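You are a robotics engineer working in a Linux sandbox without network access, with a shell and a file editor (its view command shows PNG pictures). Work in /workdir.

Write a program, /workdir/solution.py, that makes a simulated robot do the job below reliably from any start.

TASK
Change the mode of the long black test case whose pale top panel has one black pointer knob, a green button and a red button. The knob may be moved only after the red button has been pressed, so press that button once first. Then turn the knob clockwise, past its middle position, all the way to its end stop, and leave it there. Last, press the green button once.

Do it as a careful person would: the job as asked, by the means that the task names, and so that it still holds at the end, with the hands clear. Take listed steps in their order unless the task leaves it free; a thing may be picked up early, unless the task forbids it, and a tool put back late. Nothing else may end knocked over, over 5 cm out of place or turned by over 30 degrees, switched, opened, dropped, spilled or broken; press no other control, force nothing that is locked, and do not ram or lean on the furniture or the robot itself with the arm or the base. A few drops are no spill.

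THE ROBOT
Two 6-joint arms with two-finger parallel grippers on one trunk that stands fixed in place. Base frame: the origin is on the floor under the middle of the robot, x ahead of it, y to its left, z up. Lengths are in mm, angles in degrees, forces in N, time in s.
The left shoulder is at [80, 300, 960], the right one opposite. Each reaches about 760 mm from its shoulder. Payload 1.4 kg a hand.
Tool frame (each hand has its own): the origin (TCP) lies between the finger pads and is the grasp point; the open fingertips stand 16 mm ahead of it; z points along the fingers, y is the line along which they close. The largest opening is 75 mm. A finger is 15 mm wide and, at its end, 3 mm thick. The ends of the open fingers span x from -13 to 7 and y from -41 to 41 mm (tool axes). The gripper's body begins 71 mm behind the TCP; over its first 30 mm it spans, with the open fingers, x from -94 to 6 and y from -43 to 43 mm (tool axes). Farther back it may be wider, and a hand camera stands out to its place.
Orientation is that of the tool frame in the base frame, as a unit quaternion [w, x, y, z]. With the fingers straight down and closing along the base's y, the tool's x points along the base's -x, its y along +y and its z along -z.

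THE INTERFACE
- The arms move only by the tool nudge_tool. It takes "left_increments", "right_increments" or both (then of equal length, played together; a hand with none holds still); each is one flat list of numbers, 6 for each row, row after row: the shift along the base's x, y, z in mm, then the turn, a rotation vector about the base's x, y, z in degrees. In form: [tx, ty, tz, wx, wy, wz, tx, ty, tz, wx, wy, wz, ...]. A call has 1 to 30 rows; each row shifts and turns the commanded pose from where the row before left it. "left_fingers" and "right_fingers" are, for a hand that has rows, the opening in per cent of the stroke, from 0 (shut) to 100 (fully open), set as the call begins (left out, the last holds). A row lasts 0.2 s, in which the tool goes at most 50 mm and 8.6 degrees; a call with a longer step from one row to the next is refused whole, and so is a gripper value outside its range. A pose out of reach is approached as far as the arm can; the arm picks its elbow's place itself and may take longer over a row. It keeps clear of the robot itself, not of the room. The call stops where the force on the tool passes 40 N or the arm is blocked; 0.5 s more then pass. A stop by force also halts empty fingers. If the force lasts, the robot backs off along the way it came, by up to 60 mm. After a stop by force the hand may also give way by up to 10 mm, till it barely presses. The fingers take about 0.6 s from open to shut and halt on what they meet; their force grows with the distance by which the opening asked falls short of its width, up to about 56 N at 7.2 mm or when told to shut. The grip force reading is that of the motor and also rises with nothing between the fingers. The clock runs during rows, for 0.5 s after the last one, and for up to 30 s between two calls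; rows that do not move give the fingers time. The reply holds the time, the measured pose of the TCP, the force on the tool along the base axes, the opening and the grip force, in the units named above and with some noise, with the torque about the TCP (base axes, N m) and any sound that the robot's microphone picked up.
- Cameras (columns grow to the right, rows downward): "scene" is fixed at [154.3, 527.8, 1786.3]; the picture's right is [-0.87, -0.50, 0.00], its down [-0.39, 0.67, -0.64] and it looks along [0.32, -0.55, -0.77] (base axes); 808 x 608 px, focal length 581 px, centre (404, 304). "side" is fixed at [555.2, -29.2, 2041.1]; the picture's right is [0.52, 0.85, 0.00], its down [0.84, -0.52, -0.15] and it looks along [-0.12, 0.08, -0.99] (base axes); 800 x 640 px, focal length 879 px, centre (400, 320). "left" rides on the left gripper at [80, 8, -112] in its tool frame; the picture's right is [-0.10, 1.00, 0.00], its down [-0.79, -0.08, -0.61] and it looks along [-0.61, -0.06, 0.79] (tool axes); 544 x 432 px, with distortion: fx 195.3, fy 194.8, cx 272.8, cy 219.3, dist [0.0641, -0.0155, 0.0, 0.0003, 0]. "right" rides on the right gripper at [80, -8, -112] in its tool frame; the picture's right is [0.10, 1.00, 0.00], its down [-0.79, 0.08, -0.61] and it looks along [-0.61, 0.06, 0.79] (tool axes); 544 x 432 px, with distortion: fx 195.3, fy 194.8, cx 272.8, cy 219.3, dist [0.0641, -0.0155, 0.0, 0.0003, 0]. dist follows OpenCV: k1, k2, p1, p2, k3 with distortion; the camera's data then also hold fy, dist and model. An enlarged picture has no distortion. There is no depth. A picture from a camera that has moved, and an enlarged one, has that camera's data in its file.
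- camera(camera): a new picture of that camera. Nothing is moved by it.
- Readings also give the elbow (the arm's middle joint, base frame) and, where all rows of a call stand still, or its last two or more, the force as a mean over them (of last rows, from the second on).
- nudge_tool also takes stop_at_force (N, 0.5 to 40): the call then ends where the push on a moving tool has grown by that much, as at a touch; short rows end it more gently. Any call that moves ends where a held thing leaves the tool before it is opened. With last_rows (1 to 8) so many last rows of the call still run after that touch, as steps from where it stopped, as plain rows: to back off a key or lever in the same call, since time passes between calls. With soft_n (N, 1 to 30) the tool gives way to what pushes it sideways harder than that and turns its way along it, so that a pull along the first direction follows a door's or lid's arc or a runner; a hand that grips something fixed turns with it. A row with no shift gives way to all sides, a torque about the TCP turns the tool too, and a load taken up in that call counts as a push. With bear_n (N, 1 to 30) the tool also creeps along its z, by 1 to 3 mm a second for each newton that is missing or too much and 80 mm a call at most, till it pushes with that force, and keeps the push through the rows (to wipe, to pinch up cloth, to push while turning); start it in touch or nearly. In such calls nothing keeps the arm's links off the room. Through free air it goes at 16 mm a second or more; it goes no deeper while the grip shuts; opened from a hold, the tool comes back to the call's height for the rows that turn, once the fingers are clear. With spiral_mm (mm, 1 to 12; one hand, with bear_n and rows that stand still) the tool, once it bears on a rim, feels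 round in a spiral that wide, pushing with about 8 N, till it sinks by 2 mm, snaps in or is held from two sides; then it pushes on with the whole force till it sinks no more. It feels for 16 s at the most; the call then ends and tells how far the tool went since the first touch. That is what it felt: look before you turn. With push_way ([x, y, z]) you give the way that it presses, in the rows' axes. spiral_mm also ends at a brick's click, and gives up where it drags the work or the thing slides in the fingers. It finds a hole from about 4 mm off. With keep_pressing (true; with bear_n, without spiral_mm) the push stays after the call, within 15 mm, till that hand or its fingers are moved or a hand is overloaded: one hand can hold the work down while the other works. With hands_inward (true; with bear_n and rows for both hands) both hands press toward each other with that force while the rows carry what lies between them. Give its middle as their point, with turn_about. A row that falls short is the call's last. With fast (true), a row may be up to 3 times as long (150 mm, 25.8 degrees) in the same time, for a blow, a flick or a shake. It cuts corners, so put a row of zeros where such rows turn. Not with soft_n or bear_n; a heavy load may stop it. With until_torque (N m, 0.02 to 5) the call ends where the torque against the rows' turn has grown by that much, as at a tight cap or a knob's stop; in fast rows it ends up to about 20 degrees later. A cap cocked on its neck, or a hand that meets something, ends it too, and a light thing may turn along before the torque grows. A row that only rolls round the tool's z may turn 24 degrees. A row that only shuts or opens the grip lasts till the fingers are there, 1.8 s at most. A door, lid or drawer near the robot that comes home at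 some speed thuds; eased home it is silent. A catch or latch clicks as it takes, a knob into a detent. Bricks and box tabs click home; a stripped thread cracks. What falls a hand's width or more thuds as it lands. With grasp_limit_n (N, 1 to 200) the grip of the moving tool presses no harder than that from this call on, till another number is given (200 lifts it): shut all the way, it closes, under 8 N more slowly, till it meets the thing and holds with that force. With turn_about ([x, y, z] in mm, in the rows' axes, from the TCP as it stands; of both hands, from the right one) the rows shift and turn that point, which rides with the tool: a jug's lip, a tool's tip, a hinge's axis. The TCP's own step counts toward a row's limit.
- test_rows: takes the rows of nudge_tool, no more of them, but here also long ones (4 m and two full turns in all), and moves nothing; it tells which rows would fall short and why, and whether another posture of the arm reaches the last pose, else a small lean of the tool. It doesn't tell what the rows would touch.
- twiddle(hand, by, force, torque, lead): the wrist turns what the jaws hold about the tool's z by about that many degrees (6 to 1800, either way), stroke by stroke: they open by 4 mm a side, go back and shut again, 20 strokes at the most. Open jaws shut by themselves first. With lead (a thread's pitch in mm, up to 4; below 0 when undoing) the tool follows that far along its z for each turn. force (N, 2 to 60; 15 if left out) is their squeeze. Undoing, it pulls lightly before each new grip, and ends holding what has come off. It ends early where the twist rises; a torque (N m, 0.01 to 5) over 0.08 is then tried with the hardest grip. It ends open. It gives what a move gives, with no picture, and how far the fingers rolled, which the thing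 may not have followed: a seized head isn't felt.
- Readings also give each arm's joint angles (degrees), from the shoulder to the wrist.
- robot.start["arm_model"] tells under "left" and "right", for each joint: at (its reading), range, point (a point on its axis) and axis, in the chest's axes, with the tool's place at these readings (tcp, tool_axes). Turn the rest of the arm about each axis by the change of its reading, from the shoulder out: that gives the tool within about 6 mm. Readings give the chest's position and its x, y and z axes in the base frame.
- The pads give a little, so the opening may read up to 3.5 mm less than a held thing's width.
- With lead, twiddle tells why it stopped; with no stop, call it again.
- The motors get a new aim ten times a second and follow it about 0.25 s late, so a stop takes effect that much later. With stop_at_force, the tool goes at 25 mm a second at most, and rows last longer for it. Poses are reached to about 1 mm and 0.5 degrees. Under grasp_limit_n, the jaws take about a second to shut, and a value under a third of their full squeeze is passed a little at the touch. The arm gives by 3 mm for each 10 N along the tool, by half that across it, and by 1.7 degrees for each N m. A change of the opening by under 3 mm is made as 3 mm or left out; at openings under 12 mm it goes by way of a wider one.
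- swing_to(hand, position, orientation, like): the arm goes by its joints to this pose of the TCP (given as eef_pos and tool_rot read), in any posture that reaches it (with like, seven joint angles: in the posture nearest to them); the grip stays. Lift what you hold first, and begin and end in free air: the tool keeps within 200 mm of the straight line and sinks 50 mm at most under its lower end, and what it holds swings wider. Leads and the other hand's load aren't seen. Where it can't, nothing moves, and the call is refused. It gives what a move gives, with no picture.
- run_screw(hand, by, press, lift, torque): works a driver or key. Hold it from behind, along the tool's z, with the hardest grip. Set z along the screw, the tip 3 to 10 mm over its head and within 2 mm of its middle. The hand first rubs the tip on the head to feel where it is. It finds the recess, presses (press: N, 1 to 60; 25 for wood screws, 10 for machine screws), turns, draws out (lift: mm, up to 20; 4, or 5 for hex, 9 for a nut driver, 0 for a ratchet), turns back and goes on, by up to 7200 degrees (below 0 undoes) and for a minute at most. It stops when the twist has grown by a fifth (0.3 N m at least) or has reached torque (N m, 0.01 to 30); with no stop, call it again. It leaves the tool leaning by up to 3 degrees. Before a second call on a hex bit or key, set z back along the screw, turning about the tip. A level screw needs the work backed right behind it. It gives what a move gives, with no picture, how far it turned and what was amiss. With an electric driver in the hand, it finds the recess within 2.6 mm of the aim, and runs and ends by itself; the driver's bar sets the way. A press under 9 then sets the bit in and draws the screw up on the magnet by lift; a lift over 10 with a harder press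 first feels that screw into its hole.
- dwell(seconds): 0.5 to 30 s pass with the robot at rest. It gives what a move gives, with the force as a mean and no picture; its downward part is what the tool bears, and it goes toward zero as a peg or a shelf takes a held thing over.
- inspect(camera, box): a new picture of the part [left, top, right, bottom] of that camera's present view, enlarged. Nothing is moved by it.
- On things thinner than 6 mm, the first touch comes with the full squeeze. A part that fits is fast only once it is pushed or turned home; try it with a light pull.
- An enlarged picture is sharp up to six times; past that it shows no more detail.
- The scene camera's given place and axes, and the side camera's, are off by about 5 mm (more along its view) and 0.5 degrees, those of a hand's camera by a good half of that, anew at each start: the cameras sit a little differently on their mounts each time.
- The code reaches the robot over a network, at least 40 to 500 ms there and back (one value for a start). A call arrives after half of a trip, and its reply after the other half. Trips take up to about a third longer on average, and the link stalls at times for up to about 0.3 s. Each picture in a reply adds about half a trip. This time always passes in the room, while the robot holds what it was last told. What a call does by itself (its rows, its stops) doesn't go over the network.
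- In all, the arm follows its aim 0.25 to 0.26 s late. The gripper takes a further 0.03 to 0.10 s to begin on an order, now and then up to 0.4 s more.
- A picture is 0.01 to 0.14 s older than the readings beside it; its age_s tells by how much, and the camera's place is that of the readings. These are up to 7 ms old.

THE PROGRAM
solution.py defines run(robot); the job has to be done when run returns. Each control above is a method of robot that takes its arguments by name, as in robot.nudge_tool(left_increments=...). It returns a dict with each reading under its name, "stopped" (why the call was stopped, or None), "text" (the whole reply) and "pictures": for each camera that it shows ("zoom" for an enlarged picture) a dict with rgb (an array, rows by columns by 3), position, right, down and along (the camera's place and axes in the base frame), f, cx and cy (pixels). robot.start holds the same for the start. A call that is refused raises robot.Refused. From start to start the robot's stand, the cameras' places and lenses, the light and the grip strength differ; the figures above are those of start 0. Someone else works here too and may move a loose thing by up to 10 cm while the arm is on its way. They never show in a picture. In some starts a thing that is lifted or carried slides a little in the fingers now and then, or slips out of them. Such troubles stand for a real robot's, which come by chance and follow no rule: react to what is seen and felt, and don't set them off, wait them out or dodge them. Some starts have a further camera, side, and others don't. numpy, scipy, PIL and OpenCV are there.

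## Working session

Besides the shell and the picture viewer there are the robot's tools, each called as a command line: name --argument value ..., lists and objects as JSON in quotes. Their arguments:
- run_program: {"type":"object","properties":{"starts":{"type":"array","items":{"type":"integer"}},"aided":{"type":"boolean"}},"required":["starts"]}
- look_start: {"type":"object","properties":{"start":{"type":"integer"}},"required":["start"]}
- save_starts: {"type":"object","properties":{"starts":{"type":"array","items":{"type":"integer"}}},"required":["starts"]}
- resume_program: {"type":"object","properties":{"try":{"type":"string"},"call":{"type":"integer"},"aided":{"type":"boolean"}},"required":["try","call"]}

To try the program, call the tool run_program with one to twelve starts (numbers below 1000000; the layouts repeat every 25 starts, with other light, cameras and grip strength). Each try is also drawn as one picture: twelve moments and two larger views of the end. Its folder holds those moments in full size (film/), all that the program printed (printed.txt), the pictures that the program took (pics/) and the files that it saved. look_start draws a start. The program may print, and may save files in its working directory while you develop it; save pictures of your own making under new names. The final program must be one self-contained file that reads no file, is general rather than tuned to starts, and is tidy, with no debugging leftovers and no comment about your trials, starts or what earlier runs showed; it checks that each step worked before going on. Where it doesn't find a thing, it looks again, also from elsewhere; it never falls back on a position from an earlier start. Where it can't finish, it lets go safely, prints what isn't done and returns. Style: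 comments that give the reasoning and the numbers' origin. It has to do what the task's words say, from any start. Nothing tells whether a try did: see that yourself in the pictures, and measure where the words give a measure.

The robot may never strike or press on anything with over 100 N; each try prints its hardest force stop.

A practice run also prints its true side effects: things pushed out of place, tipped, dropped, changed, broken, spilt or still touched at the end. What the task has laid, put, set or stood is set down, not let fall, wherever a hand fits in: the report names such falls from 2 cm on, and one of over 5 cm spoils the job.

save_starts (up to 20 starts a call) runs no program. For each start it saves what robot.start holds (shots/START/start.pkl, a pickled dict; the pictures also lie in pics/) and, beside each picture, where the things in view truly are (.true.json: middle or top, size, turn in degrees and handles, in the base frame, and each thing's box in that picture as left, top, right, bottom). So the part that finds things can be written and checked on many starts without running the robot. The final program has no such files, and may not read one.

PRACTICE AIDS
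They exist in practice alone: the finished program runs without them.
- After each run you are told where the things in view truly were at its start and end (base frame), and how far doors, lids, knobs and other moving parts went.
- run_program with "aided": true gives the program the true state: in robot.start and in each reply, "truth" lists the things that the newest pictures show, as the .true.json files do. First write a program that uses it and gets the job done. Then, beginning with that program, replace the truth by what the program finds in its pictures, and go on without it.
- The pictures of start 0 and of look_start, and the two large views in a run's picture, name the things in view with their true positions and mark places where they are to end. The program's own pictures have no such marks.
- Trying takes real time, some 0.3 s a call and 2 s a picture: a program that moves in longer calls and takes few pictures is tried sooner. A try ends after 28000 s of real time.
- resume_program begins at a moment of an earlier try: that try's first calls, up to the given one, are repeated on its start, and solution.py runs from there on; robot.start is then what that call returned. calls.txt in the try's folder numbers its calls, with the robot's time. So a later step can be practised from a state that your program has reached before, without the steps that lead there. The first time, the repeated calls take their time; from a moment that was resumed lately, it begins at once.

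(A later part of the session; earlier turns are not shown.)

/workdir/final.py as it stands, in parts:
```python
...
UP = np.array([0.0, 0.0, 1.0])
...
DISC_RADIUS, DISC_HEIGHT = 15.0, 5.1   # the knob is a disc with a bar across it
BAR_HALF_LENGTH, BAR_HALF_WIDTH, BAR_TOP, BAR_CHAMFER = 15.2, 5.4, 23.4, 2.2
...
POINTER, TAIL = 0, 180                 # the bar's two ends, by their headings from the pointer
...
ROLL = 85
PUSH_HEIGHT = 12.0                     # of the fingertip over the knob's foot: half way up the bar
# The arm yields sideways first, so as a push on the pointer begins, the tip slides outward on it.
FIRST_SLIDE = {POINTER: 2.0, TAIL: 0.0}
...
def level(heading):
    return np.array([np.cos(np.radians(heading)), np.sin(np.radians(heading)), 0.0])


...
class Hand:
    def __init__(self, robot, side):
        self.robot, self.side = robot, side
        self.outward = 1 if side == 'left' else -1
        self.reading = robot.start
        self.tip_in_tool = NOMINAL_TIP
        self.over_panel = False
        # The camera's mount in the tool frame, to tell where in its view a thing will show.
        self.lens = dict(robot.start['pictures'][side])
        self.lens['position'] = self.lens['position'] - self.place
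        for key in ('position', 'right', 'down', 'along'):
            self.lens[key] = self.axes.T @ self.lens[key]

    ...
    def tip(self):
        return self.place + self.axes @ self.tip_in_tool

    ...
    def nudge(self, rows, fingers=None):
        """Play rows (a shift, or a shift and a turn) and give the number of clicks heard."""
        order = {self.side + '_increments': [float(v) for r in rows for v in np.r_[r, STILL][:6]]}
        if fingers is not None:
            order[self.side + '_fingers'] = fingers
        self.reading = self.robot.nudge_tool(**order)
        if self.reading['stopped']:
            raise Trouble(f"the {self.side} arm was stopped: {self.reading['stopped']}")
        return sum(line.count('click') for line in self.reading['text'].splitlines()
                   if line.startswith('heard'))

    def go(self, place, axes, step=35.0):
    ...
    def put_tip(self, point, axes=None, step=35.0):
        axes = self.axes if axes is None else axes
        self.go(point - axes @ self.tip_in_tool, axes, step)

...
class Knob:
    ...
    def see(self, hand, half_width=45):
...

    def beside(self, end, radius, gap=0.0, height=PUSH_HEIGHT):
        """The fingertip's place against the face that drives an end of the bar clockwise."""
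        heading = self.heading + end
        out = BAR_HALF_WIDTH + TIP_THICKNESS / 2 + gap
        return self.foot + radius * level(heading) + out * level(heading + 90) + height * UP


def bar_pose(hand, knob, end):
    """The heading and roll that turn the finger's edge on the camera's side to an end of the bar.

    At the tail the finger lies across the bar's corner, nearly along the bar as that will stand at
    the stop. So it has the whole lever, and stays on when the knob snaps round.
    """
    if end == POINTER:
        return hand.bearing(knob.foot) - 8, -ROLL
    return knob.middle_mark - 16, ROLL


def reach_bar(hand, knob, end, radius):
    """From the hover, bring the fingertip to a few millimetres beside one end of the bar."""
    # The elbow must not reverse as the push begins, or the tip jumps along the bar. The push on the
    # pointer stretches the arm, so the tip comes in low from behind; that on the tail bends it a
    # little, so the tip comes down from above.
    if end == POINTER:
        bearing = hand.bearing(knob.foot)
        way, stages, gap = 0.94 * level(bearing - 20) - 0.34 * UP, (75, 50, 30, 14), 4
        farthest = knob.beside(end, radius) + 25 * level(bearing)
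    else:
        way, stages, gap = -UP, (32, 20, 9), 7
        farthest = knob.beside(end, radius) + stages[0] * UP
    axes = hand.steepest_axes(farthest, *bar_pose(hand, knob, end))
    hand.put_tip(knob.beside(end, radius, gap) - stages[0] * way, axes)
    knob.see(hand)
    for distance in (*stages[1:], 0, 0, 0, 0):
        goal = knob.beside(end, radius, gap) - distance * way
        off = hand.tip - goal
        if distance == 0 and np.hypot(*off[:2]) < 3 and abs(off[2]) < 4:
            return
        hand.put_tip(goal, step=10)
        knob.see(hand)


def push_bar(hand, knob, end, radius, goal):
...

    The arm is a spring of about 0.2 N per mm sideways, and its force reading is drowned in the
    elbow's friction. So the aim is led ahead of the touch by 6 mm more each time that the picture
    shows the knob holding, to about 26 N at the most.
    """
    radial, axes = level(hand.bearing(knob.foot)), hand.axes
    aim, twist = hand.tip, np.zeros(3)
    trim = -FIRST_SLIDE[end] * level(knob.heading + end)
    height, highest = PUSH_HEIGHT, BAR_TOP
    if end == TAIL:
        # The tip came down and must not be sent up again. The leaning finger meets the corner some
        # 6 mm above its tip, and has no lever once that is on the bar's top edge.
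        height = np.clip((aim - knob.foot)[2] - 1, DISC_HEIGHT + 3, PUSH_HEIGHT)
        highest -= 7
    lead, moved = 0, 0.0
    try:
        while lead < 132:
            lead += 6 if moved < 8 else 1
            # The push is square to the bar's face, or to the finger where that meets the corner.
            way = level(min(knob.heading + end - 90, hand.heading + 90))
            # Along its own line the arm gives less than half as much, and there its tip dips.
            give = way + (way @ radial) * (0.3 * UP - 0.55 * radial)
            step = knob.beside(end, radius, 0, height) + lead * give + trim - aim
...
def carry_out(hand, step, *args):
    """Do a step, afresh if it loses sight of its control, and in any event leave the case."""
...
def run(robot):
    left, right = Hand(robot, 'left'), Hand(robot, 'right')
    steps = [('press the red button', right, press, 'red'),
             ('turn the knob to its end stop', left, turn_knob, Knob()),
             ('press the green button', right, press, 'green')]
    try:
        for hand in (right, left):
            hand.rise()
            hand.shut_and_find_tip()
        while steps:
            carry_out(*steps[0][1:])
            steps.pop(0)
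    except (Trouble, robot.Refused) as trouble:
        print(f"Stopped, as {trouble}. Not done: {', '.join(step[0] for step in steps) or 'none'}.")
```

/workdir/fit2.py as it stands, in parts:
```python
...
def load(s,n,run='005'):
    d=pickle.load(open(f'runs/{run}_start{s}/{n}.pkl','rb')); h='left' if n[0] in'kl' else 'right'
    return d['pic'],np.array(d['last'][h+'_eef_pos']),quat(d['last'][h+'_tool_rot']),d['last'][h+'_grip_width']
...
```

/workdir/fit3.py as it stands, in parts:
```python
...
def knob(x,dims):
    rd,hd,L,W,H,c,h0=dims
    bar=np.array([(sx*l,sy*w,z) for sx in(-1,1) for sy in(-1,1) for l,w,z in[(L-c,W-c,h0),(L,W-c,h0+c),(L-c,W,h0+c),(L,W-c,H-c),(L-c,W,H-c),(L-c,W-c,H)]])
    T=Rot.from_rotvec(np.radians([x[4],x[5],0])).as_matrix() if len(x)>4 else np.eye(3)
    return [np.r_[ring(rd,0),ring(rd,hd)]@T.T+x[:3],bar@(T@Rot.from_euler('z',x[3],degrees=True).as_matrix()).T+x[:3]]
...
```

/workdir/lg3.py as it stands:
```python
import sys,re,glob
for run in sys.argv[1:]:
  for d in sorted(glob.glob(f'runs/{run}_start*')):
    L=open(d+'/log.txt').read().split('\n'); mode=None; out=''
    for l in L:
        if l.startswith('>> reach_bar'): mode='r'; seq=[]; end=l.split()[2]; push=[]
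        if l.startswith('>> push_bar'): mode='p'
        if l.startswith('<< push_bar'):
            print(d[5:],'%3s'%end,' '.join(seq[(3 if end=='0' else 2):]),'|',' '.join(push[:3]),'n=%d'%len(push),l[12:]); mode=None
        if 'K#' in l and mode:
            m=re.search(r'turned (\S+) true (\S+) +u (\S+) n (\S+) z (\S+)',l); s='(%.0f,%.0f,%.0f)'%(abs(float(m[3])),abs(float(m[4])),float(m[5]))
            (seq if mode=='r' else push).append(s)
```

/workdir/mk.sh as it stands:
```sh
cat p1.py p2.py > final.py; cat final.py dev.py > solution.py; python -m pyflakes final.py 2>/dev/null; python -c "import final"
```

```bash
cd /workdir; python - <<'P'
import json,glob,numpy as np
np.set_printoptions(suppress=True,precision=1)
last=None
for f in sorted(glob.glob('runs/022_start259/pics/*_zoom.json')):
    n=int(f.split('/')[-1][:3])
    if 40<=n<=145:
        j=json.load(open(f)); p=np.array(j['position']); r=np.array(j['right']); a=np.array(j['along']); d=np.array(j['down'])
        # tip = camera + R*(tip-cam) ; camera axes in tool frame
        C=np.array([[-0.10,1.0,0.0],[-0.79,-0.08,-0.61],[-0.61,-0.06,0.79]])
        R=np.array([r,d,a]).T@np.linalg.inv(C.T)
        t=p+R@(np.array([1.7,-2.9,22.7])-[80,8,-112])
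        print(n,t, '' if last is None else t-last); last=t
P
```

```text
40 [ 474.9  175.  1200.1] 
42 [ 548.4  172.3 1130.8] [ 73.5  -2.7 -69.3]
44 [ 561.2  167.4 1114.2] [ 12.8  -5.  -16.6]
46 [ 579.7  147.4 1115.7] [ 18.4 -20.    1.5]
49 [ 586.8  141.4 1105.4] [  7.2  -5.9 -10.3]
51 [ 603.   131.  1107.1] [ 16.1 -10.4   1.7]
53 [ 601.8  131.  1097.3] [-1.2 -0.  -9.8]
55 [ 599.2  131.  1099.5] [-2.6  0.   2.2]
57 [ 597.2  132.  1105.4] [-2.  1.  6.]
62 [ 493.   171.8 1199. ] [-104.2   39.9   93.5]
68 [ 475.8  174.8 1202.3] [-17.1   3.    3.3]
70 [ 546.7  171.6 1129.3] [ 70.8  -3.2 -73. ]
73 [ 560.7  163.2 1115.5] [ 14.   -8.5 -13.8]
75 [ 577.4  147.7 1115. ] [ 16.7 -15.5  -0.5]
77 [ 586.6  139.4 1106.2] [ 9.2 -8.3 -8.8]
79 [ 601.8  129.4 1108.1] [15.3 -9.9  1.9]
81 [ 601.8  129.5 1098.7] [-0.1  0.1 -9.4]
84 [ 599.3  130.  1098.4] [-2.5  0.5 -0.3]
86 [ 596.9  130.6 1103.6] [-2.4  0.6  5.2]
91 [ 493.3  171.8 1194. ] [-103.6   41.2   90.5]
97 [ 476.6  176.4 1202.2] [-16.7   4.6   8.1]
99 [ 542.5  172.6 1129.8] [ 65.8  -3.8 -72.4]
101 [ 560.7  159.7 1115.4] [ 18.2 -12.9 -14.4]
103 [ 578.9  146.3 1117. ] [ 18.2 -13.4   1.6]
106 [ 585.   138.2 1103.9] [  6.1  -8.1 -13.1]
108 [ 600.2  129.  1107.8] [15.2 -9.3  3.8]
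110 [ 600.1  128.4 1099.2] [-0.  -0.6 -8.6]
112 [ 599.   128.3 1099.8] [-1.1 -0.1  0.6]
114 [ 596.3  129.8 1100.4] [-2.7  1.5  0.6]
119 [ 492.7  171.  1199.7] [-103.6   41.2   99.3]
125 [ 475.5  176.3 1201.7] [-17.2   5.3   1.9]
127 [ 543.   170.8 1129.8] [ 67.5  -5.5 -71.8]
130 [ 559.   157.5 1116.1] [ 16.  -13.3 -13.8]
132 [ 577.4  145.9 1115.1] [ 18.3 -11.6  -1. ]
134 [ 583.7  136.  1105.1] [  6.3  -9.9 -10. ]
136 [ 597.8  127.7 1107. ] [14.1 -8.3  2. ]
138 [ 600.4  125.9 1103.8] [ 2.6 -1.8 -3.2]
141 [ 599.7  125.1 1102.8] [-0.7 -0.8 -1. ]
143 [ 599.9  125.  1103.8] [ 0.2 -0.   0.9]
145 [ 600.3  125.1 1102.4] [ 0.4  0.1 -1.3]
```

```bash
cd /workdir; python - <<'P'
s=open('p2.py').read()
def rep(a,b):
    global s
    assert s.count(a)==1,a
    s=s.replace(a,b)
rep("def beside(self, end, radius, gap=0.0, height=PUSH_HEIGHT):","def beside(self, end, radius, gap=0.0, height=BAR_TOP / 2):")
rep('''    if end == POINTER:
        bearing = hand.bearing(knob.foot)
        way, stages, gap = 0.94 * level(bearing - 20) - 0.34 * UP, (75, 50, 30, 14), 4
''','''    bearing = hand.bearing(knob.foot)
    if end == POINTER:
        way, stages, gap = 0.96 * level(bearing - 20) - 0.27 * UP, (75, 50, 30, 14), 4
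''')
rep('''    for distance in (*stages[1:], 0, 0, 0, 0):
        goal = knob.beside(end, radius, gap) - distance * way
        off = hand.tip - goal
        if distance == 0 and np.hypot(*off[:2]) < 3 and abs(off[2]) < 4:
            return
        hand.put_tip(goal, step=10)
        knob.see(hand)
''','''    low, high = PUSH_HEIGHTS[end]
    for distance in (*stages[1:], 0, 0, 0, 0):
        shift = knob.beside(end, radius, gap) - distance * way - hand.tip
        at_height = low - 2 < (hand.tip - knob.foot)[2] < high + 3
        if distance == 0 and np.hypot(*shift[:2]) < 3 and at_height:
            return
        if end == POINTER:
            # The elbow reverses on a slope of about 0.6, so a tip that is high sinks only gently.
            shift[2] = max(shift[2], -0.4 * max(shift @ level(bearing), 0))
        hand.put_tip(hand.tip + shift, step=10)
        knob.see(hand)
''')
rep('''    height, highest = PUSH_HEIGHT, BAR_TOP
    if end == TAIL:
        # The tip came down and must not be sent up again. The leaning finger meets the corner some
        # 6 mm above its tip, and has no lever once that is on the bar's top edge.
        height = np.clip((aim - knob.foot)[2] - 1, DISC_HEIGHT + 3, PUSH_HEIGHT)
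        highest -= 7
''','''    # It pushes at about the height where the tip has arrived, so that the elbow need not reverse.
    height = np.clip((aim - knob.foot)[2] - 1, *PUSH_HEIGHTS[end])
    highest = PUSH_HEIGHTS[end][1] + 5 if end == TAIL else BAR_TOP
''')
open('p2.py','w').write(s)
s=open('p1.py').read()
rep('''PUSH_HEIGHT = 12.0                     # of the fingertip over the knob's foot: half way up the bar
''','''# The fingertip's heights over the knob's foot for a push: clear of the disc and under the chamfer.
# At the tail the leaning finger meets the bar some 6 mm above its own tip.
PUSH_HEIGHTS = {POINTER: (11.0, 16.0), TAIL: (8.0, 12.0)}
''')
open('p1.py','w').write(s)
P
sh mk.sh; awk 'length>100' final.py; grep -n "PUSH_HEIGHT\b" final.py
```

```text
(no output)
```

run_program --starts '[259,23,44,0,45,9,312,42]' --aided true

```text
start 259: the program ran to its end; ended at 132 s after 135 calls; force stops 0; side effects: none; picture: runs/024_start259/film.png
truly, at the start (base frame, mm): loop injection set stop button middle [580.0, -80.0, 1097.0], slid to -0.0 (shut 0.0, open 3.0); loop injection set mode dial middle [590.0, 120.0, 1101.0], turned to 0.0 degrees (shut 0.0, open 100.0); loop injection set start button middle [580.0, -20.0, 1097.0], slid to -0.0 (shut 0.0, open 3.0); data card stand middle [400.0, -350.0, 944.0], turned -90.0 degrees; mica test capacitor middle [430.0, -650.0, 901.0], turned -90.0 degrees; mica test capacitor middle [500.0, -650.0, 901.0], turned -90.0 degrees; far console wide bay left door middle [369.0, 279.0, 470.0], turned to 0.0 degrees (shut 0.0, open 105.0)
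truly, at the end (base frame, mm): loop injection set stop button middle [580.0, -80.0, 1097.0], slid to -0.0 (shut 0.0, open 3.0); loop injection set mode dial middle [590.0, 120.0, 1101.0], turned to 100.0 degrees (shut 0.0, open 100.0); loop injection set start button middle [580.0, -20.0, 1097.0], slid to -0.0 (shut 0.0, open 3.0); data card stand middle [400.0, -350.0, 944.0], turned -90.0 degrees
truly, parts that move: loop injection set stop button slides from 0 (shut) to 3 (open) mm: -0 at the start, -0 to 3 on the way, -0 at the end; loop injection set mode dial turns from 0 (shut) to 100 (open) degrees: 0 at the start, 0 to 100 on the way, 100 at the end; loop injection set start button slides from 0 (shut) to 3 (open) mm: -0 at the start, -0 to 3 on the way, -0 at the end; far console wide bay left door turns from 0 (shut) to 105 (open) degrees: 0 at the start, 0 to 0 on the way, 0 at the end; loop injection set power switch turns from 0 (shut) to 50 (open) degrees: -0 at the start, -0 to -0 on the way, -0 at the end

start 23: the program ran to its end; ended at 139 s after 127 calls; force stops 0; side effects: none; picture: runs/024_start23/film.png
truly, at the start (base frame, mm): loop injection set stop button middle [530.0, -80.0, 1097.0], slid to -0.0 (shut 0.0, open 3.0); loop injection set mode dial middle [540.0, 120.0, 1101.0], turned to 0.0 degrees (shut 0.0, open 100.0); loop injection set start button middle [530.0, -20.0, 1097.0], slid to -0.0 (shut 0.0, open 3.0); data card stand middle [350.0, -350.0, 944.0], turned -90.0 degrees; mica test capacitor middle [380.0, -650.0, 901.0], turned -90.0 degrees; mica test capacitor middle [450.0, -650.0, 901.0], turned -90.0 degrees; flight case lid middle [600.0, -600.0, 1110.0], turned -180.0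 degrees
truly, at the end (base frame, mm): loop injection set stop button middle [530.0, -80.0, 1097.0], slid to -0.0 (shut 0.0, open 3.0); loop injection set mode dial middle [540.0, 120.0, 1101.0], turned to 100.0 degrees (shut 0.0, open 100.0); loop injection set start button middle [530.0, -20.0, 1097.0], slid to -0.0 (shut 0.0, open 3.0); data card stand middle [350.0, -350.0, 944.0], turned -90.0 degrees; loop injection set power switch middle [715.0, -360.0, 1104.0], turned to -0.0 degrees (shut 0.0, open 50.0); loop injection set middle [620.0, -80.0, 1007.0], turned -90.0 degrees
truly, parts that move: loop injection set stop button slides from 0 (shut) to 3 (open) mm: -0 at the start, -0 to 3 on the way, -0 at the end; loop injection set mode dial turns from 0 (shut) to 100 (open) degrees: 0 at the start, 0 to 100 on the way, 100 at the end; loop injection set start button slides from 0 (shut) to 3 (open) mm: -0 at the start, -0 to 3 on the way, -0 at the end; loop injection set power switch turns from 0 (shut) to 50 (open) degrees: -0 at the start, -0 to -0 on the way, -0 at the end

start 44: the program ran to its end; ended at 182 s after 141 calls; force stops 0; side effects: none; picture: runs/024_start44/film.png
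truly, at the start (base frame, mm): loop injection set stop button middle [530.0, -80.0, 1097.0], slid to -0.0 (shut 0.0, open 3.0); loop injection set mode dial middle [540.0, 120.0, 1101.0], turned to 0.0 degrees (shut 0.0, open 100.0); loop injection set start button middle [530.0, -20.0, 1097.0], slid to -0.0 (shut 0.0, open 3.0); data card stand middle [350.0, -350.0, 944.0], turned -90.0 degrees; mica test capacitor middle [380.0, -650.0, 901.0], turned -90.0 degrees; flight case lid middle [600.0, -600.0, 1110.0], turned -180.0 degrees
truly, at the end (base frame, mm): loop injection set stop button middle [530.0, -80.0, 1097.0], slid to -0.0 (shut 0.0, open 3.0); loop injection set mode dial middle [540.0, 120.0, 1101.0], turned to 100.0 degrees (shut 0.0, open 100.0); loop injection set start button middle [530.0, -20.0, 1097.0], slid to -0.0 (shut 0.0, open 3.0); data card stand middle [350.0, -350.0, 944.0], turned -90.0 degrees
truly, parts that move: loop injection set stop button slides from 0 (shut) to 3 (open) mm: -0 at the start, -0 to 3 on the way, -0 at the end; loop injection set mode dial turns from 0 (shut) to 100 (open) degrees: 0 at the start, 0 to 100 on the way, 100 at the end; loop injection set start button slides from 0 (shut) to 3 (open) mm: -0 at the start, -0 to 3 on the way, -0 at the end; loop injection set power switch turns from 0 (shut) to 50 (open) degrees: -0 at the start, -0 to -0 on the way, -0 at the end

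start 0: the program ran to its end; ended at 127 s after 125 calls; force stops 0; side effects: none; picture: runs/024_start0/film.png
truly, at the start (base frame, mm): loop injection set stop button middle [580.0, -80.0, 1097.0], slid to -0.0 (shut 0.0, open 3.0); loop injection set mode dial middle [590.0, 120.0, 1101.0], turned to 0.0 degrees (shut 0.0, open 100.0); loop injection set start button middle [580.0, -20.0, 1097.0], slid to -0.0 (shut 0.0, open 3.0); data card stand middle [400.0, -350.0, 944.0], turned -90.0 degrees; mica test capacitor middle [430.0, -650.0, 901.0], turned -90.0 degrees; mica test capacitor middle [500.0, -650.0, 901.0], turned -90.0 degrees; far console wide bay left door middle [369.0, 279.0, 470.0], turned to 0.0 degrees (shut 0.0, open 105.0)
truly, at the end (base frame, mm): loop injection set stop button middle [580.0, -80.0, 1097.0], slid to -0.0 (shut 0.0, open 3.0); loop injection set mode dial middle [590.0, 120.0, 1101.0], turned to 100.0 degrees (shut 0.0, open 100.0); loop injection set start button middle [580.0, -20.0, 1097.0], slid to -0.0 (shut 0.0, open 3.0); data card stand middle [400.0, -350.0, 944.0], turned -90.0 degrees
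truly, parts that move: loop injection set stop button slides from 0 (shut) to 3 (open) mm: -0 at the start, -0 to 3 on the way, -0 at the end; loop injection set mode dial turns from 0 (shut) to 100 (open) degrees: 0 at the start, 0 to 100 on the way, 100 at the end; loop injection set start button slides from 0 (shut) to 3 (open) mm: -0 at the start, -0 to 3 on the way, -0 at the end; far console wide bay left door turns from 0 (shut) to 105 (open) degrees: 0 at the start, 0 to 0 on the way, 0 at the end; loop injection set power switch turns from 0 (shut) to 50 (open) degrees: -0 at the start, -0 to -0 on the way, -0 at the end

start 45: the program ran to its end; ended at 141 s after 139 calls; force stops 0; side effects: none; picture: runs/024_start45/film.png
truly, at the start (base frame, mm): loop injection set stop button middle [530.0, -80.0, 1097.0], slid to -0.0 (shut 0.0, open 3.0); loop injection set mode dial middle [540.0, 120.0, 1101.0], turned to 0.0 degrees (shut 0.0, open 100.0); loop injection set start button middle [530.0, -20.0, 1097.0], slid to -0.0 (shut 0.0, open 3.0); data card stand middle [350.0, -350.0, 944.0], turned -90.0 degrees; mica test capacitor middle [380.0, -650.0, 901.0], turned -90.0 degrees; mica test capacitor middle [450.0, -650.0, 901.0], turned -90.0 degrees; flight case lid middle [600.0, -600.0, 1110.0], turned -180.0 degrees
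truly, at the end (base frame, mm): loop injection set stop button middle [530.0, -80.0, 1097.0], slid to -0.0 (shut 0.0, open 3.0); loop injection set mode dial middle [540.0, 120.0, 1101.0], turned to 100.0 degrees (shut 0.0, open 100.0); loop injection set start button middle [530.0, -20.0, 1097.0], slid to -0.0 (shut 0.0, open 3.0); data card stand middle [350.0, -350.0, 944.0], turned -90.0 degrees
truly, parts that move: loop injection set stop button slides from 0 (shut) to 3 (open) mm: -0 at the start, -0 to 3 on the way, -0 at the end; loop injection set mode dial turns from 0 (shut) to 100 (open) degrees: 0 at the start, 0 to 100 on the way, 100 at the end; loop injection set start button slides from 0 (shut) to 3 (open) mm: -0 at the start, -0 to 3 on the way, -0 at the end; loop injection set power switch turns from 0 (shut) to 50 (open) degrees: -0 at the start, -0 to -0 on the way, -0 at the end

start 9: the program ran to its end; ended at 156 s after 107 calls; force stops 0; side effects: none; picture: runs/024_start9/film.png
truly, at the start (base frame, mm): loop injection set stop button middle [580.0, -80.0, 1097.0], slid to -0.0 (shut 0.0, open 3.0); loop injection set mode dial middle [590.0, 120.0, 1101.0], turned to 0.0 degrees (shut 0.0, open 100.0); loop injection set start button middle [580.0, -20.0, 1097.0], slid to -0.0 (shut 0.0, open 3.0); data card stand middle [400.0, -350.0, 944.0], turned -90.0 degrees; mica test capacitor middle [430.0, -650.0, 901.0], turned -90.0 degrees; mica test capacitor middle [500.0, -650.0, 901.0], turned -90.0 degrees; far console wide bay left door middle [369.0, 279.0, 470.0], turned to 0.0 degrees (shut 0.0, open 105.0)
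truly, at the end (base frame, mm): loop injection set stop button middle [580.0, -80.0, 1097.0], slid to -0.0 (shut 0.0, open 3.0); loop injection set mode dial middle [590.0, 120.0, 1101.0], turned to 100.0 degrees (shut 0.0, open 100.0); loop injection set start button middle [580.0, -20.0, 1097.0], slid to -0.0 (shut 0.0, open 3.0); data card stand middle [400.0, -350.0, 944.0], turned -90.0 degrees
truly, parts that move: loop injection set stop button slides from 0 (shut) to 3 (open) mm: -0 at the start, -0 to 3 on the way, -0 at the end; loop injection set mode dial turns from 0 (shut) to 100 (open) degrees: 0 at the start, 0 to 100 on the way, 100 at the end; loop injection set start button slides from 0 (shut) to 3 (open) mm: -0 at the start, -0 to 3 on the way, -0 at the end; far console wide bay left door turns from 0 (shut) to 105 (open) degrees: 0 at the start, 0 to 0 on the way, 0 at the end; loop injection set power switch turns from 0 (shut) to 50 (open) degrees: -0 at the start, -0 to -0 on the way, -0 at the end

start 312: the program ran to its end; ended at 123 s after 101 calls; force stops 0; side effects: none; picture: runs/024_start312/film.png
truly, at the start (base frame, mm): loop injection set stop button middle [530.0, -30.0, 1097.0], slid to -0.0 (shut 0.0, open 3.0); loop injection set mode dial middle [540.0, 170.0, 1101.0], turned to 0.0 degrees (shut 0.0, open 100.0); loop injection set start button middle [530.0, 30.0, 1097.0], slid to -0.0 (shut 0.0, open 3.0); data card stand middle [350.0, -300.0, 944.0], turned -90.0 degrees; mica test capacitor middle [380.0, -600.0, 901.0], turned -90.0 degrees; mica test capacitor middle [450.0, -600.0, 901.0], turned -90.0 degrees; flight case lid middle [600.0, -550.0, 1110.0], turned -180.0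 degrees
truly, at the end (base frame, mm): loop injection set stop button middle [530.0, -30.0, 1097.0], slid to -0.0 (shut 0.0, open 3.0); loop injection set mode dial middle [540.0, 170.0, 1101.0], turned to 100.0 degrees (shut 0.0, open 100.0); loop injection set start button middle [530.0, 30.0, 1097.0], slid to -0.0 (shut 0.0, open 3.0); data card stand middle [350.0, -300.0, 944.0], turned -90.0 degrees; flight case lid middle [600.0, -550.0, 1110.0], turned -180.0 degrees
truly, parts that move: loop injection set stop button slides from 0 (shut) to 3 (open) mm: -0 at the start, -0 to 3 on the way, -0 at the end; loop injection set mode dial turns from 0 (shut) to 100 (open) degrees: 0 at the start, 0 to 100 on the way, 100 at the end; loop injection set start button slides from 0 (shut) to 3 (open) mm: -0 at the start, -0 to 3 on the way, -0 at the end; loop injection set power switch turns from 0 (shut) to 50 (open) degrees: -0 at the start, -0 to -0 on the way, -0 at the end

start 42: the program ran to its end; ended at 190 s after 127 calls; force stops 0; side effects: none; picture: runs/024_start42/film.png
truly, at the start (base frame, mm): loop injection set stop button middle [530.0, -80.0, 1097.0], slid to -0.0 (shut 0.0, open 3.0); loop injection set mode dial middle [540.0, 120.0, 1101.0], turned to 0.0 degrees (shut 0.0, open 100.0); loop injection set start button middle [530.0, -20.0, 1097.0], slid to -0.0 (shut 0.0, open 3.0); data card stand middle [350.0, -350.0, 944.0], turned -90.0 degrees; mica test capacitor middle [380.0, -650.0, 901.0], turned -90.0 degrees; mica test capacitor middle [450.0, -650.0, 901.0], turned -90.0 degrees; flight case lid middle [600.0, -600.0, 1110.0], turned -180.0 degrees
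truly, at the end (base frame, mm): loop injection set stop button middle [530.0, -80.0, 1097.0], slid to -0.0 (shut 0.0, open 3.0); loop injection set mode dial middle [540.0, 120.0, 1101.0], turned to 100.0 degrees (shut 0.0, open 100.0); loop injection set start button middle [530.0, -20.0, 1097.0], slid to -0.0 (shut 0.0, open 3.0); data card stand middle [350.0, -350.0, 944.0], turned -90.0 degrees
truly, parts that move: loop injection set stop button slides from 0 (shut) to 3 (open) mm: -0 at the start, -0 to 3 on the way, -0 at the end; loop injection set mode dial turns from 0 (shut) to 100 (open) degrees: 0 at the start, 0 to 100 on the way, 100 at the end; loop injection set start button slides from 0 (shut) to 3 (open) mm: -0 at the start, -0 to 3 on the way, -0 at the end; loop injection set power switch turns from 0 (shut) to 50 (open) degrees: -0 at the start, -0 to -0 on the way, -0 at the end
```

```bash
cd /workdir; sed -i 's/seq\[(3 if end==.0. else 2):\]/seq/' lg3.py; python lg3.py 024 | sort -k2,2 -s; sh lg2.sh 024 | sed -E 's/ -?[0-9]+\([0-9,]+\)//g; s/d \[.*//' | cut -c1-200
```

```text
024_start0   0 (7,78,31) (7,60,27) (10,39,21) (10,23,16) (11,10,13) | (13,7,13) (11,7,11) (12,7,11) n=10 slipped
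024_start23   0 (14,80,33) (8,62,22) (10,42,17) (12,22,19) (12,12,13) | (11,6,12) (11,6,12) (12,6,11) n=9 slipped
024_start259   0 (4,76,33) (16,62,21) (7,40,18) (13,24,19) (11,10,14) | (10,7,15) (11,7,11) (12,7,14) n=11 slipped
024_start312   0 (7,81,33) (6,62,18) (10,40,21) (9,24,15) (11,12,12) | (14,6,13) (14,6,12) (13,7,12) n=5 there
024_start42   0 (4,84,28) (9,61,18) (13,37,21) (9,26,14) (13,10,12) | (12,6,12) (11,6,10) (11,6,11) n=12 slipped
024_start44   0 (10,87,30) (15,60,18) (14,38,20) (12,26,14) (11,10,10) | (13,5,13) (13,6,11) (12,6,11) n=12 slipped
024_start45   0 (14,80,37) (10,61,23) (9,40,20) (10,26,14) (11,8,14) | (11,7,14) (11,7,11) (11,7,12) n=10 slipped
024_start9   0 (7,80,36) (12,60,22) (12,39,23) (10,25,17) (9,11,9) (12,8,14) | (11,7,12) (11,7,13) (13,7,12) n=5 there
024_start0 180 (4,21,48) (7,18,20) (8,14,22) (7,13,11) | (7,9,12) (7,9,12) (7,10,12) n=12 there
024_start23 180 (4,12,46) (4,10,21) (10,15,23) (9,14,10) | (9,9,10) (8,10,10) (8,10,10) n=12 there
024_start259 180 (6,20,44) (5,13,21) (8,12,20) (7,12,11) | (8,9,12) (8,9,12) (8,10,12) n=15 there
024_start312 180 (8,16,39) (4,15,34) (7,14,13) | (7,9,14) (7,10,14) (7,10,14) n=7 there
024_start42 180 (13,15,32) (8,15,29) (7,14,22) (9,15,5) (9,14,9) | (6,7,10) (6,7,11) (6,7,11) n=9 there
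024_start44 180 (10,10,34) (6,12,32) (4,14,21) (6,14,7) | (9,8,9) (9,9,8) (9,9,8) n=18 there
024_start45 180 (5,20,50) (4,13,24) (8,11,19) (6,11,12) (8,13,10) | (10,9,10) (10,10,10) (10,10,10) n=18 there
024_start9 180 (5,17,43) (4,16,19) (9,12,25) (6,12,11) | (7,10,11) (7,10,11) (7,10,11) n=6 there
== runs/024_start0
 press red lean 54 [7. 1.6 18.4] [0. 0.2 14.8] <click> 
 push_bar 0 13.0 46.0: fly[ 23.2 -26.4 24.1] <click> -> slipped
 push_bar 180 8.0 96.0: <click> -> there
 press green lean 56 [6.2 2.3 17. ] [-0.1 -0.5 16.1] <click> 
== runs/024_start23
 press red lean 48 [4. 5.7 20.7] [-2. 2.5 15.8] [-0.6 2.4 13.9] <click> 
 push_bar 0 13.0 46.0: fly[ 17.6 -24.8 20. ] <click> -> slipped
 push_bar 180 8.0 96.0: <click> -> there
 press green lean 52 [3.2 7.9 26.2] [-1.8 4.8 18.2] [-0.8 -1.7 14.5] <click> 
== runs/024_start259
 press red lean 50 [4.7 5.1 22.1] [-1.2 2.1 13.9] <click> 
 push_bar 0 13.0 46.0: fly[ 19. -31.8 21. ] <click> -> slipped
 push_bar 180 8.0 96.0: <click> -> there
 press green lean 54 [2.5 8. 19.3] [-2.5 3.5 16.6] [0.6 -1.7 14.7] <click> 
== runs/024_start312
 press red lean 48 [4.5 3.5 25.7] [-0.5 0.1 16.8] <click> 
 push_bar 0 13.0 46.0: <click> -> there
 push_bar 180 8.0 96.0: <click> -> there
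 press green lean 50 [5.1 3.4 21. ] [-0.1 -0.2 15.7] <click> 
== runs/024_start42
 press red lean 48 [2.4 4.8 27.2] [-0.6 3.6 14.2] [-1. 0.4 12.6] <click> 
 push_bar 0 13.0 46.0: fly[ 27.6 -37.4 28.8] <click> -> slipped
 push_bar 180 8.0 96.0: <click> -> there
 press green lean 48 [2. 5.8 21.6] [-0.5 1.5 14.4] <click> 
== runs/024_start44
 press red lean 48 [1.8 1.5 22.1] [-0.2 0.5 14.2] <click> 
 push_bar 0 13.0 46.0: fly[ 27.3 -26.4 21.1] <click> -> slipped
 push_bar 180 8.0 96.0: <click> -> there
 press green lean 48 [4.1 3.1 20.6] [-0. 0.5 15.9] <click> 
== runs/024_start45
 press red lean 48 [4.1 -0.9 20.3] [0.4 0.1 14.3] <click> 
 push_bar 0 13.0 46.0: fly[ 24.5 -19.8 21.1] <click> -> slipped
 push_bar 180 8.0 96.0: <click> -> there
 press green lean 50 [4. 0.4 22.4] [1.1 0.2 14. ] <click> 
== runs/024_start9
 press red lean 50 [3.8 5.7 22.4] [-1.3 3.2 14.5] [0.2 -1.2 13.4] <click> 
 push_bar 0 13.0 46.0: <click> -> there
 push_bar 180 8.0 96.0: <click> -> there
 press green lean 54 [1.5 7.6 19. ] [-1.8 4.9 12.5] [0.8 -1.8 13.4] <click> 
```

```bash
cd /workdir; python - <<'P'
s=open('p2.py').read()
def rep(a,b):
    global s
    assert s.count(a)==1,a
    s=s.replace(a,b)
rep('''        self.over_panel = False
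        # The camera's mount''','''        self.over_panel = False
        self.clicks = 0
        # The camera's mount''')
rep('''        return sum(line.count('click') for line in self.reading['text'].splitlines()
                   if line.startswith('heard'))
''','''        clicks = sum(line.count('click') for line in self.reading['text'].splitlines()
                     if line.startswith('heard'))
        self.clicks += clicks
        return clicks
''')
rep('''            carry_out(*steps[0][1:])
            steps.pop(0)
''','''            name, hand, step, control = steps[0]
            hand.clicks = 0
            carry_out(hand, step, control)
            print(f'Done: {name}. Clicks heard: {hand.clicks}.')
            steps.pop(0)
''')
rep("""{', '.join(step[0] for step in steps) or 'none'}""","""{', '.join(name for name, *_ in steps)}""")
open('p2.py','w').write(s)
P
sh mk.sh; cp final.py solution.py; awk 'length>100' solution.py; tail -22 solution.py; grep -h heard runs/0{15,2[0-4]}*/log.txt | grep -o "heard: [^']*" | sort | uniq -c
```

```text
        return step(hand, *args)
    finally:
        hand.rest()


def run(robot):
    left, right = Hand(robot, 'left'), Hand(robot, 'right')
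    steps = [('press the red button', right, press, 'red'),
             ('turn the knob to its end stop', left, turn_knob, Knob()),
             ('press the green button', right, press, 'green')]
    try:
        for hand in (right, left):
            hand.rise()
            hand.shut_and_find_tip()
        while steps:
            name, hand, step, control = steps[0]
            hand.clicks = 0
            carry_out(hand, step, control)
            print(f'Done: {name}. Clicks heard: {hand.clicks}.')
            steps.pop(0)
    except (Trouble, robot.Refused) as trouble:
        print(f"Stopped, as {trouble}. Not done: {', '.join(name for name, *_ in steps)}.")
    117 heard: click
```

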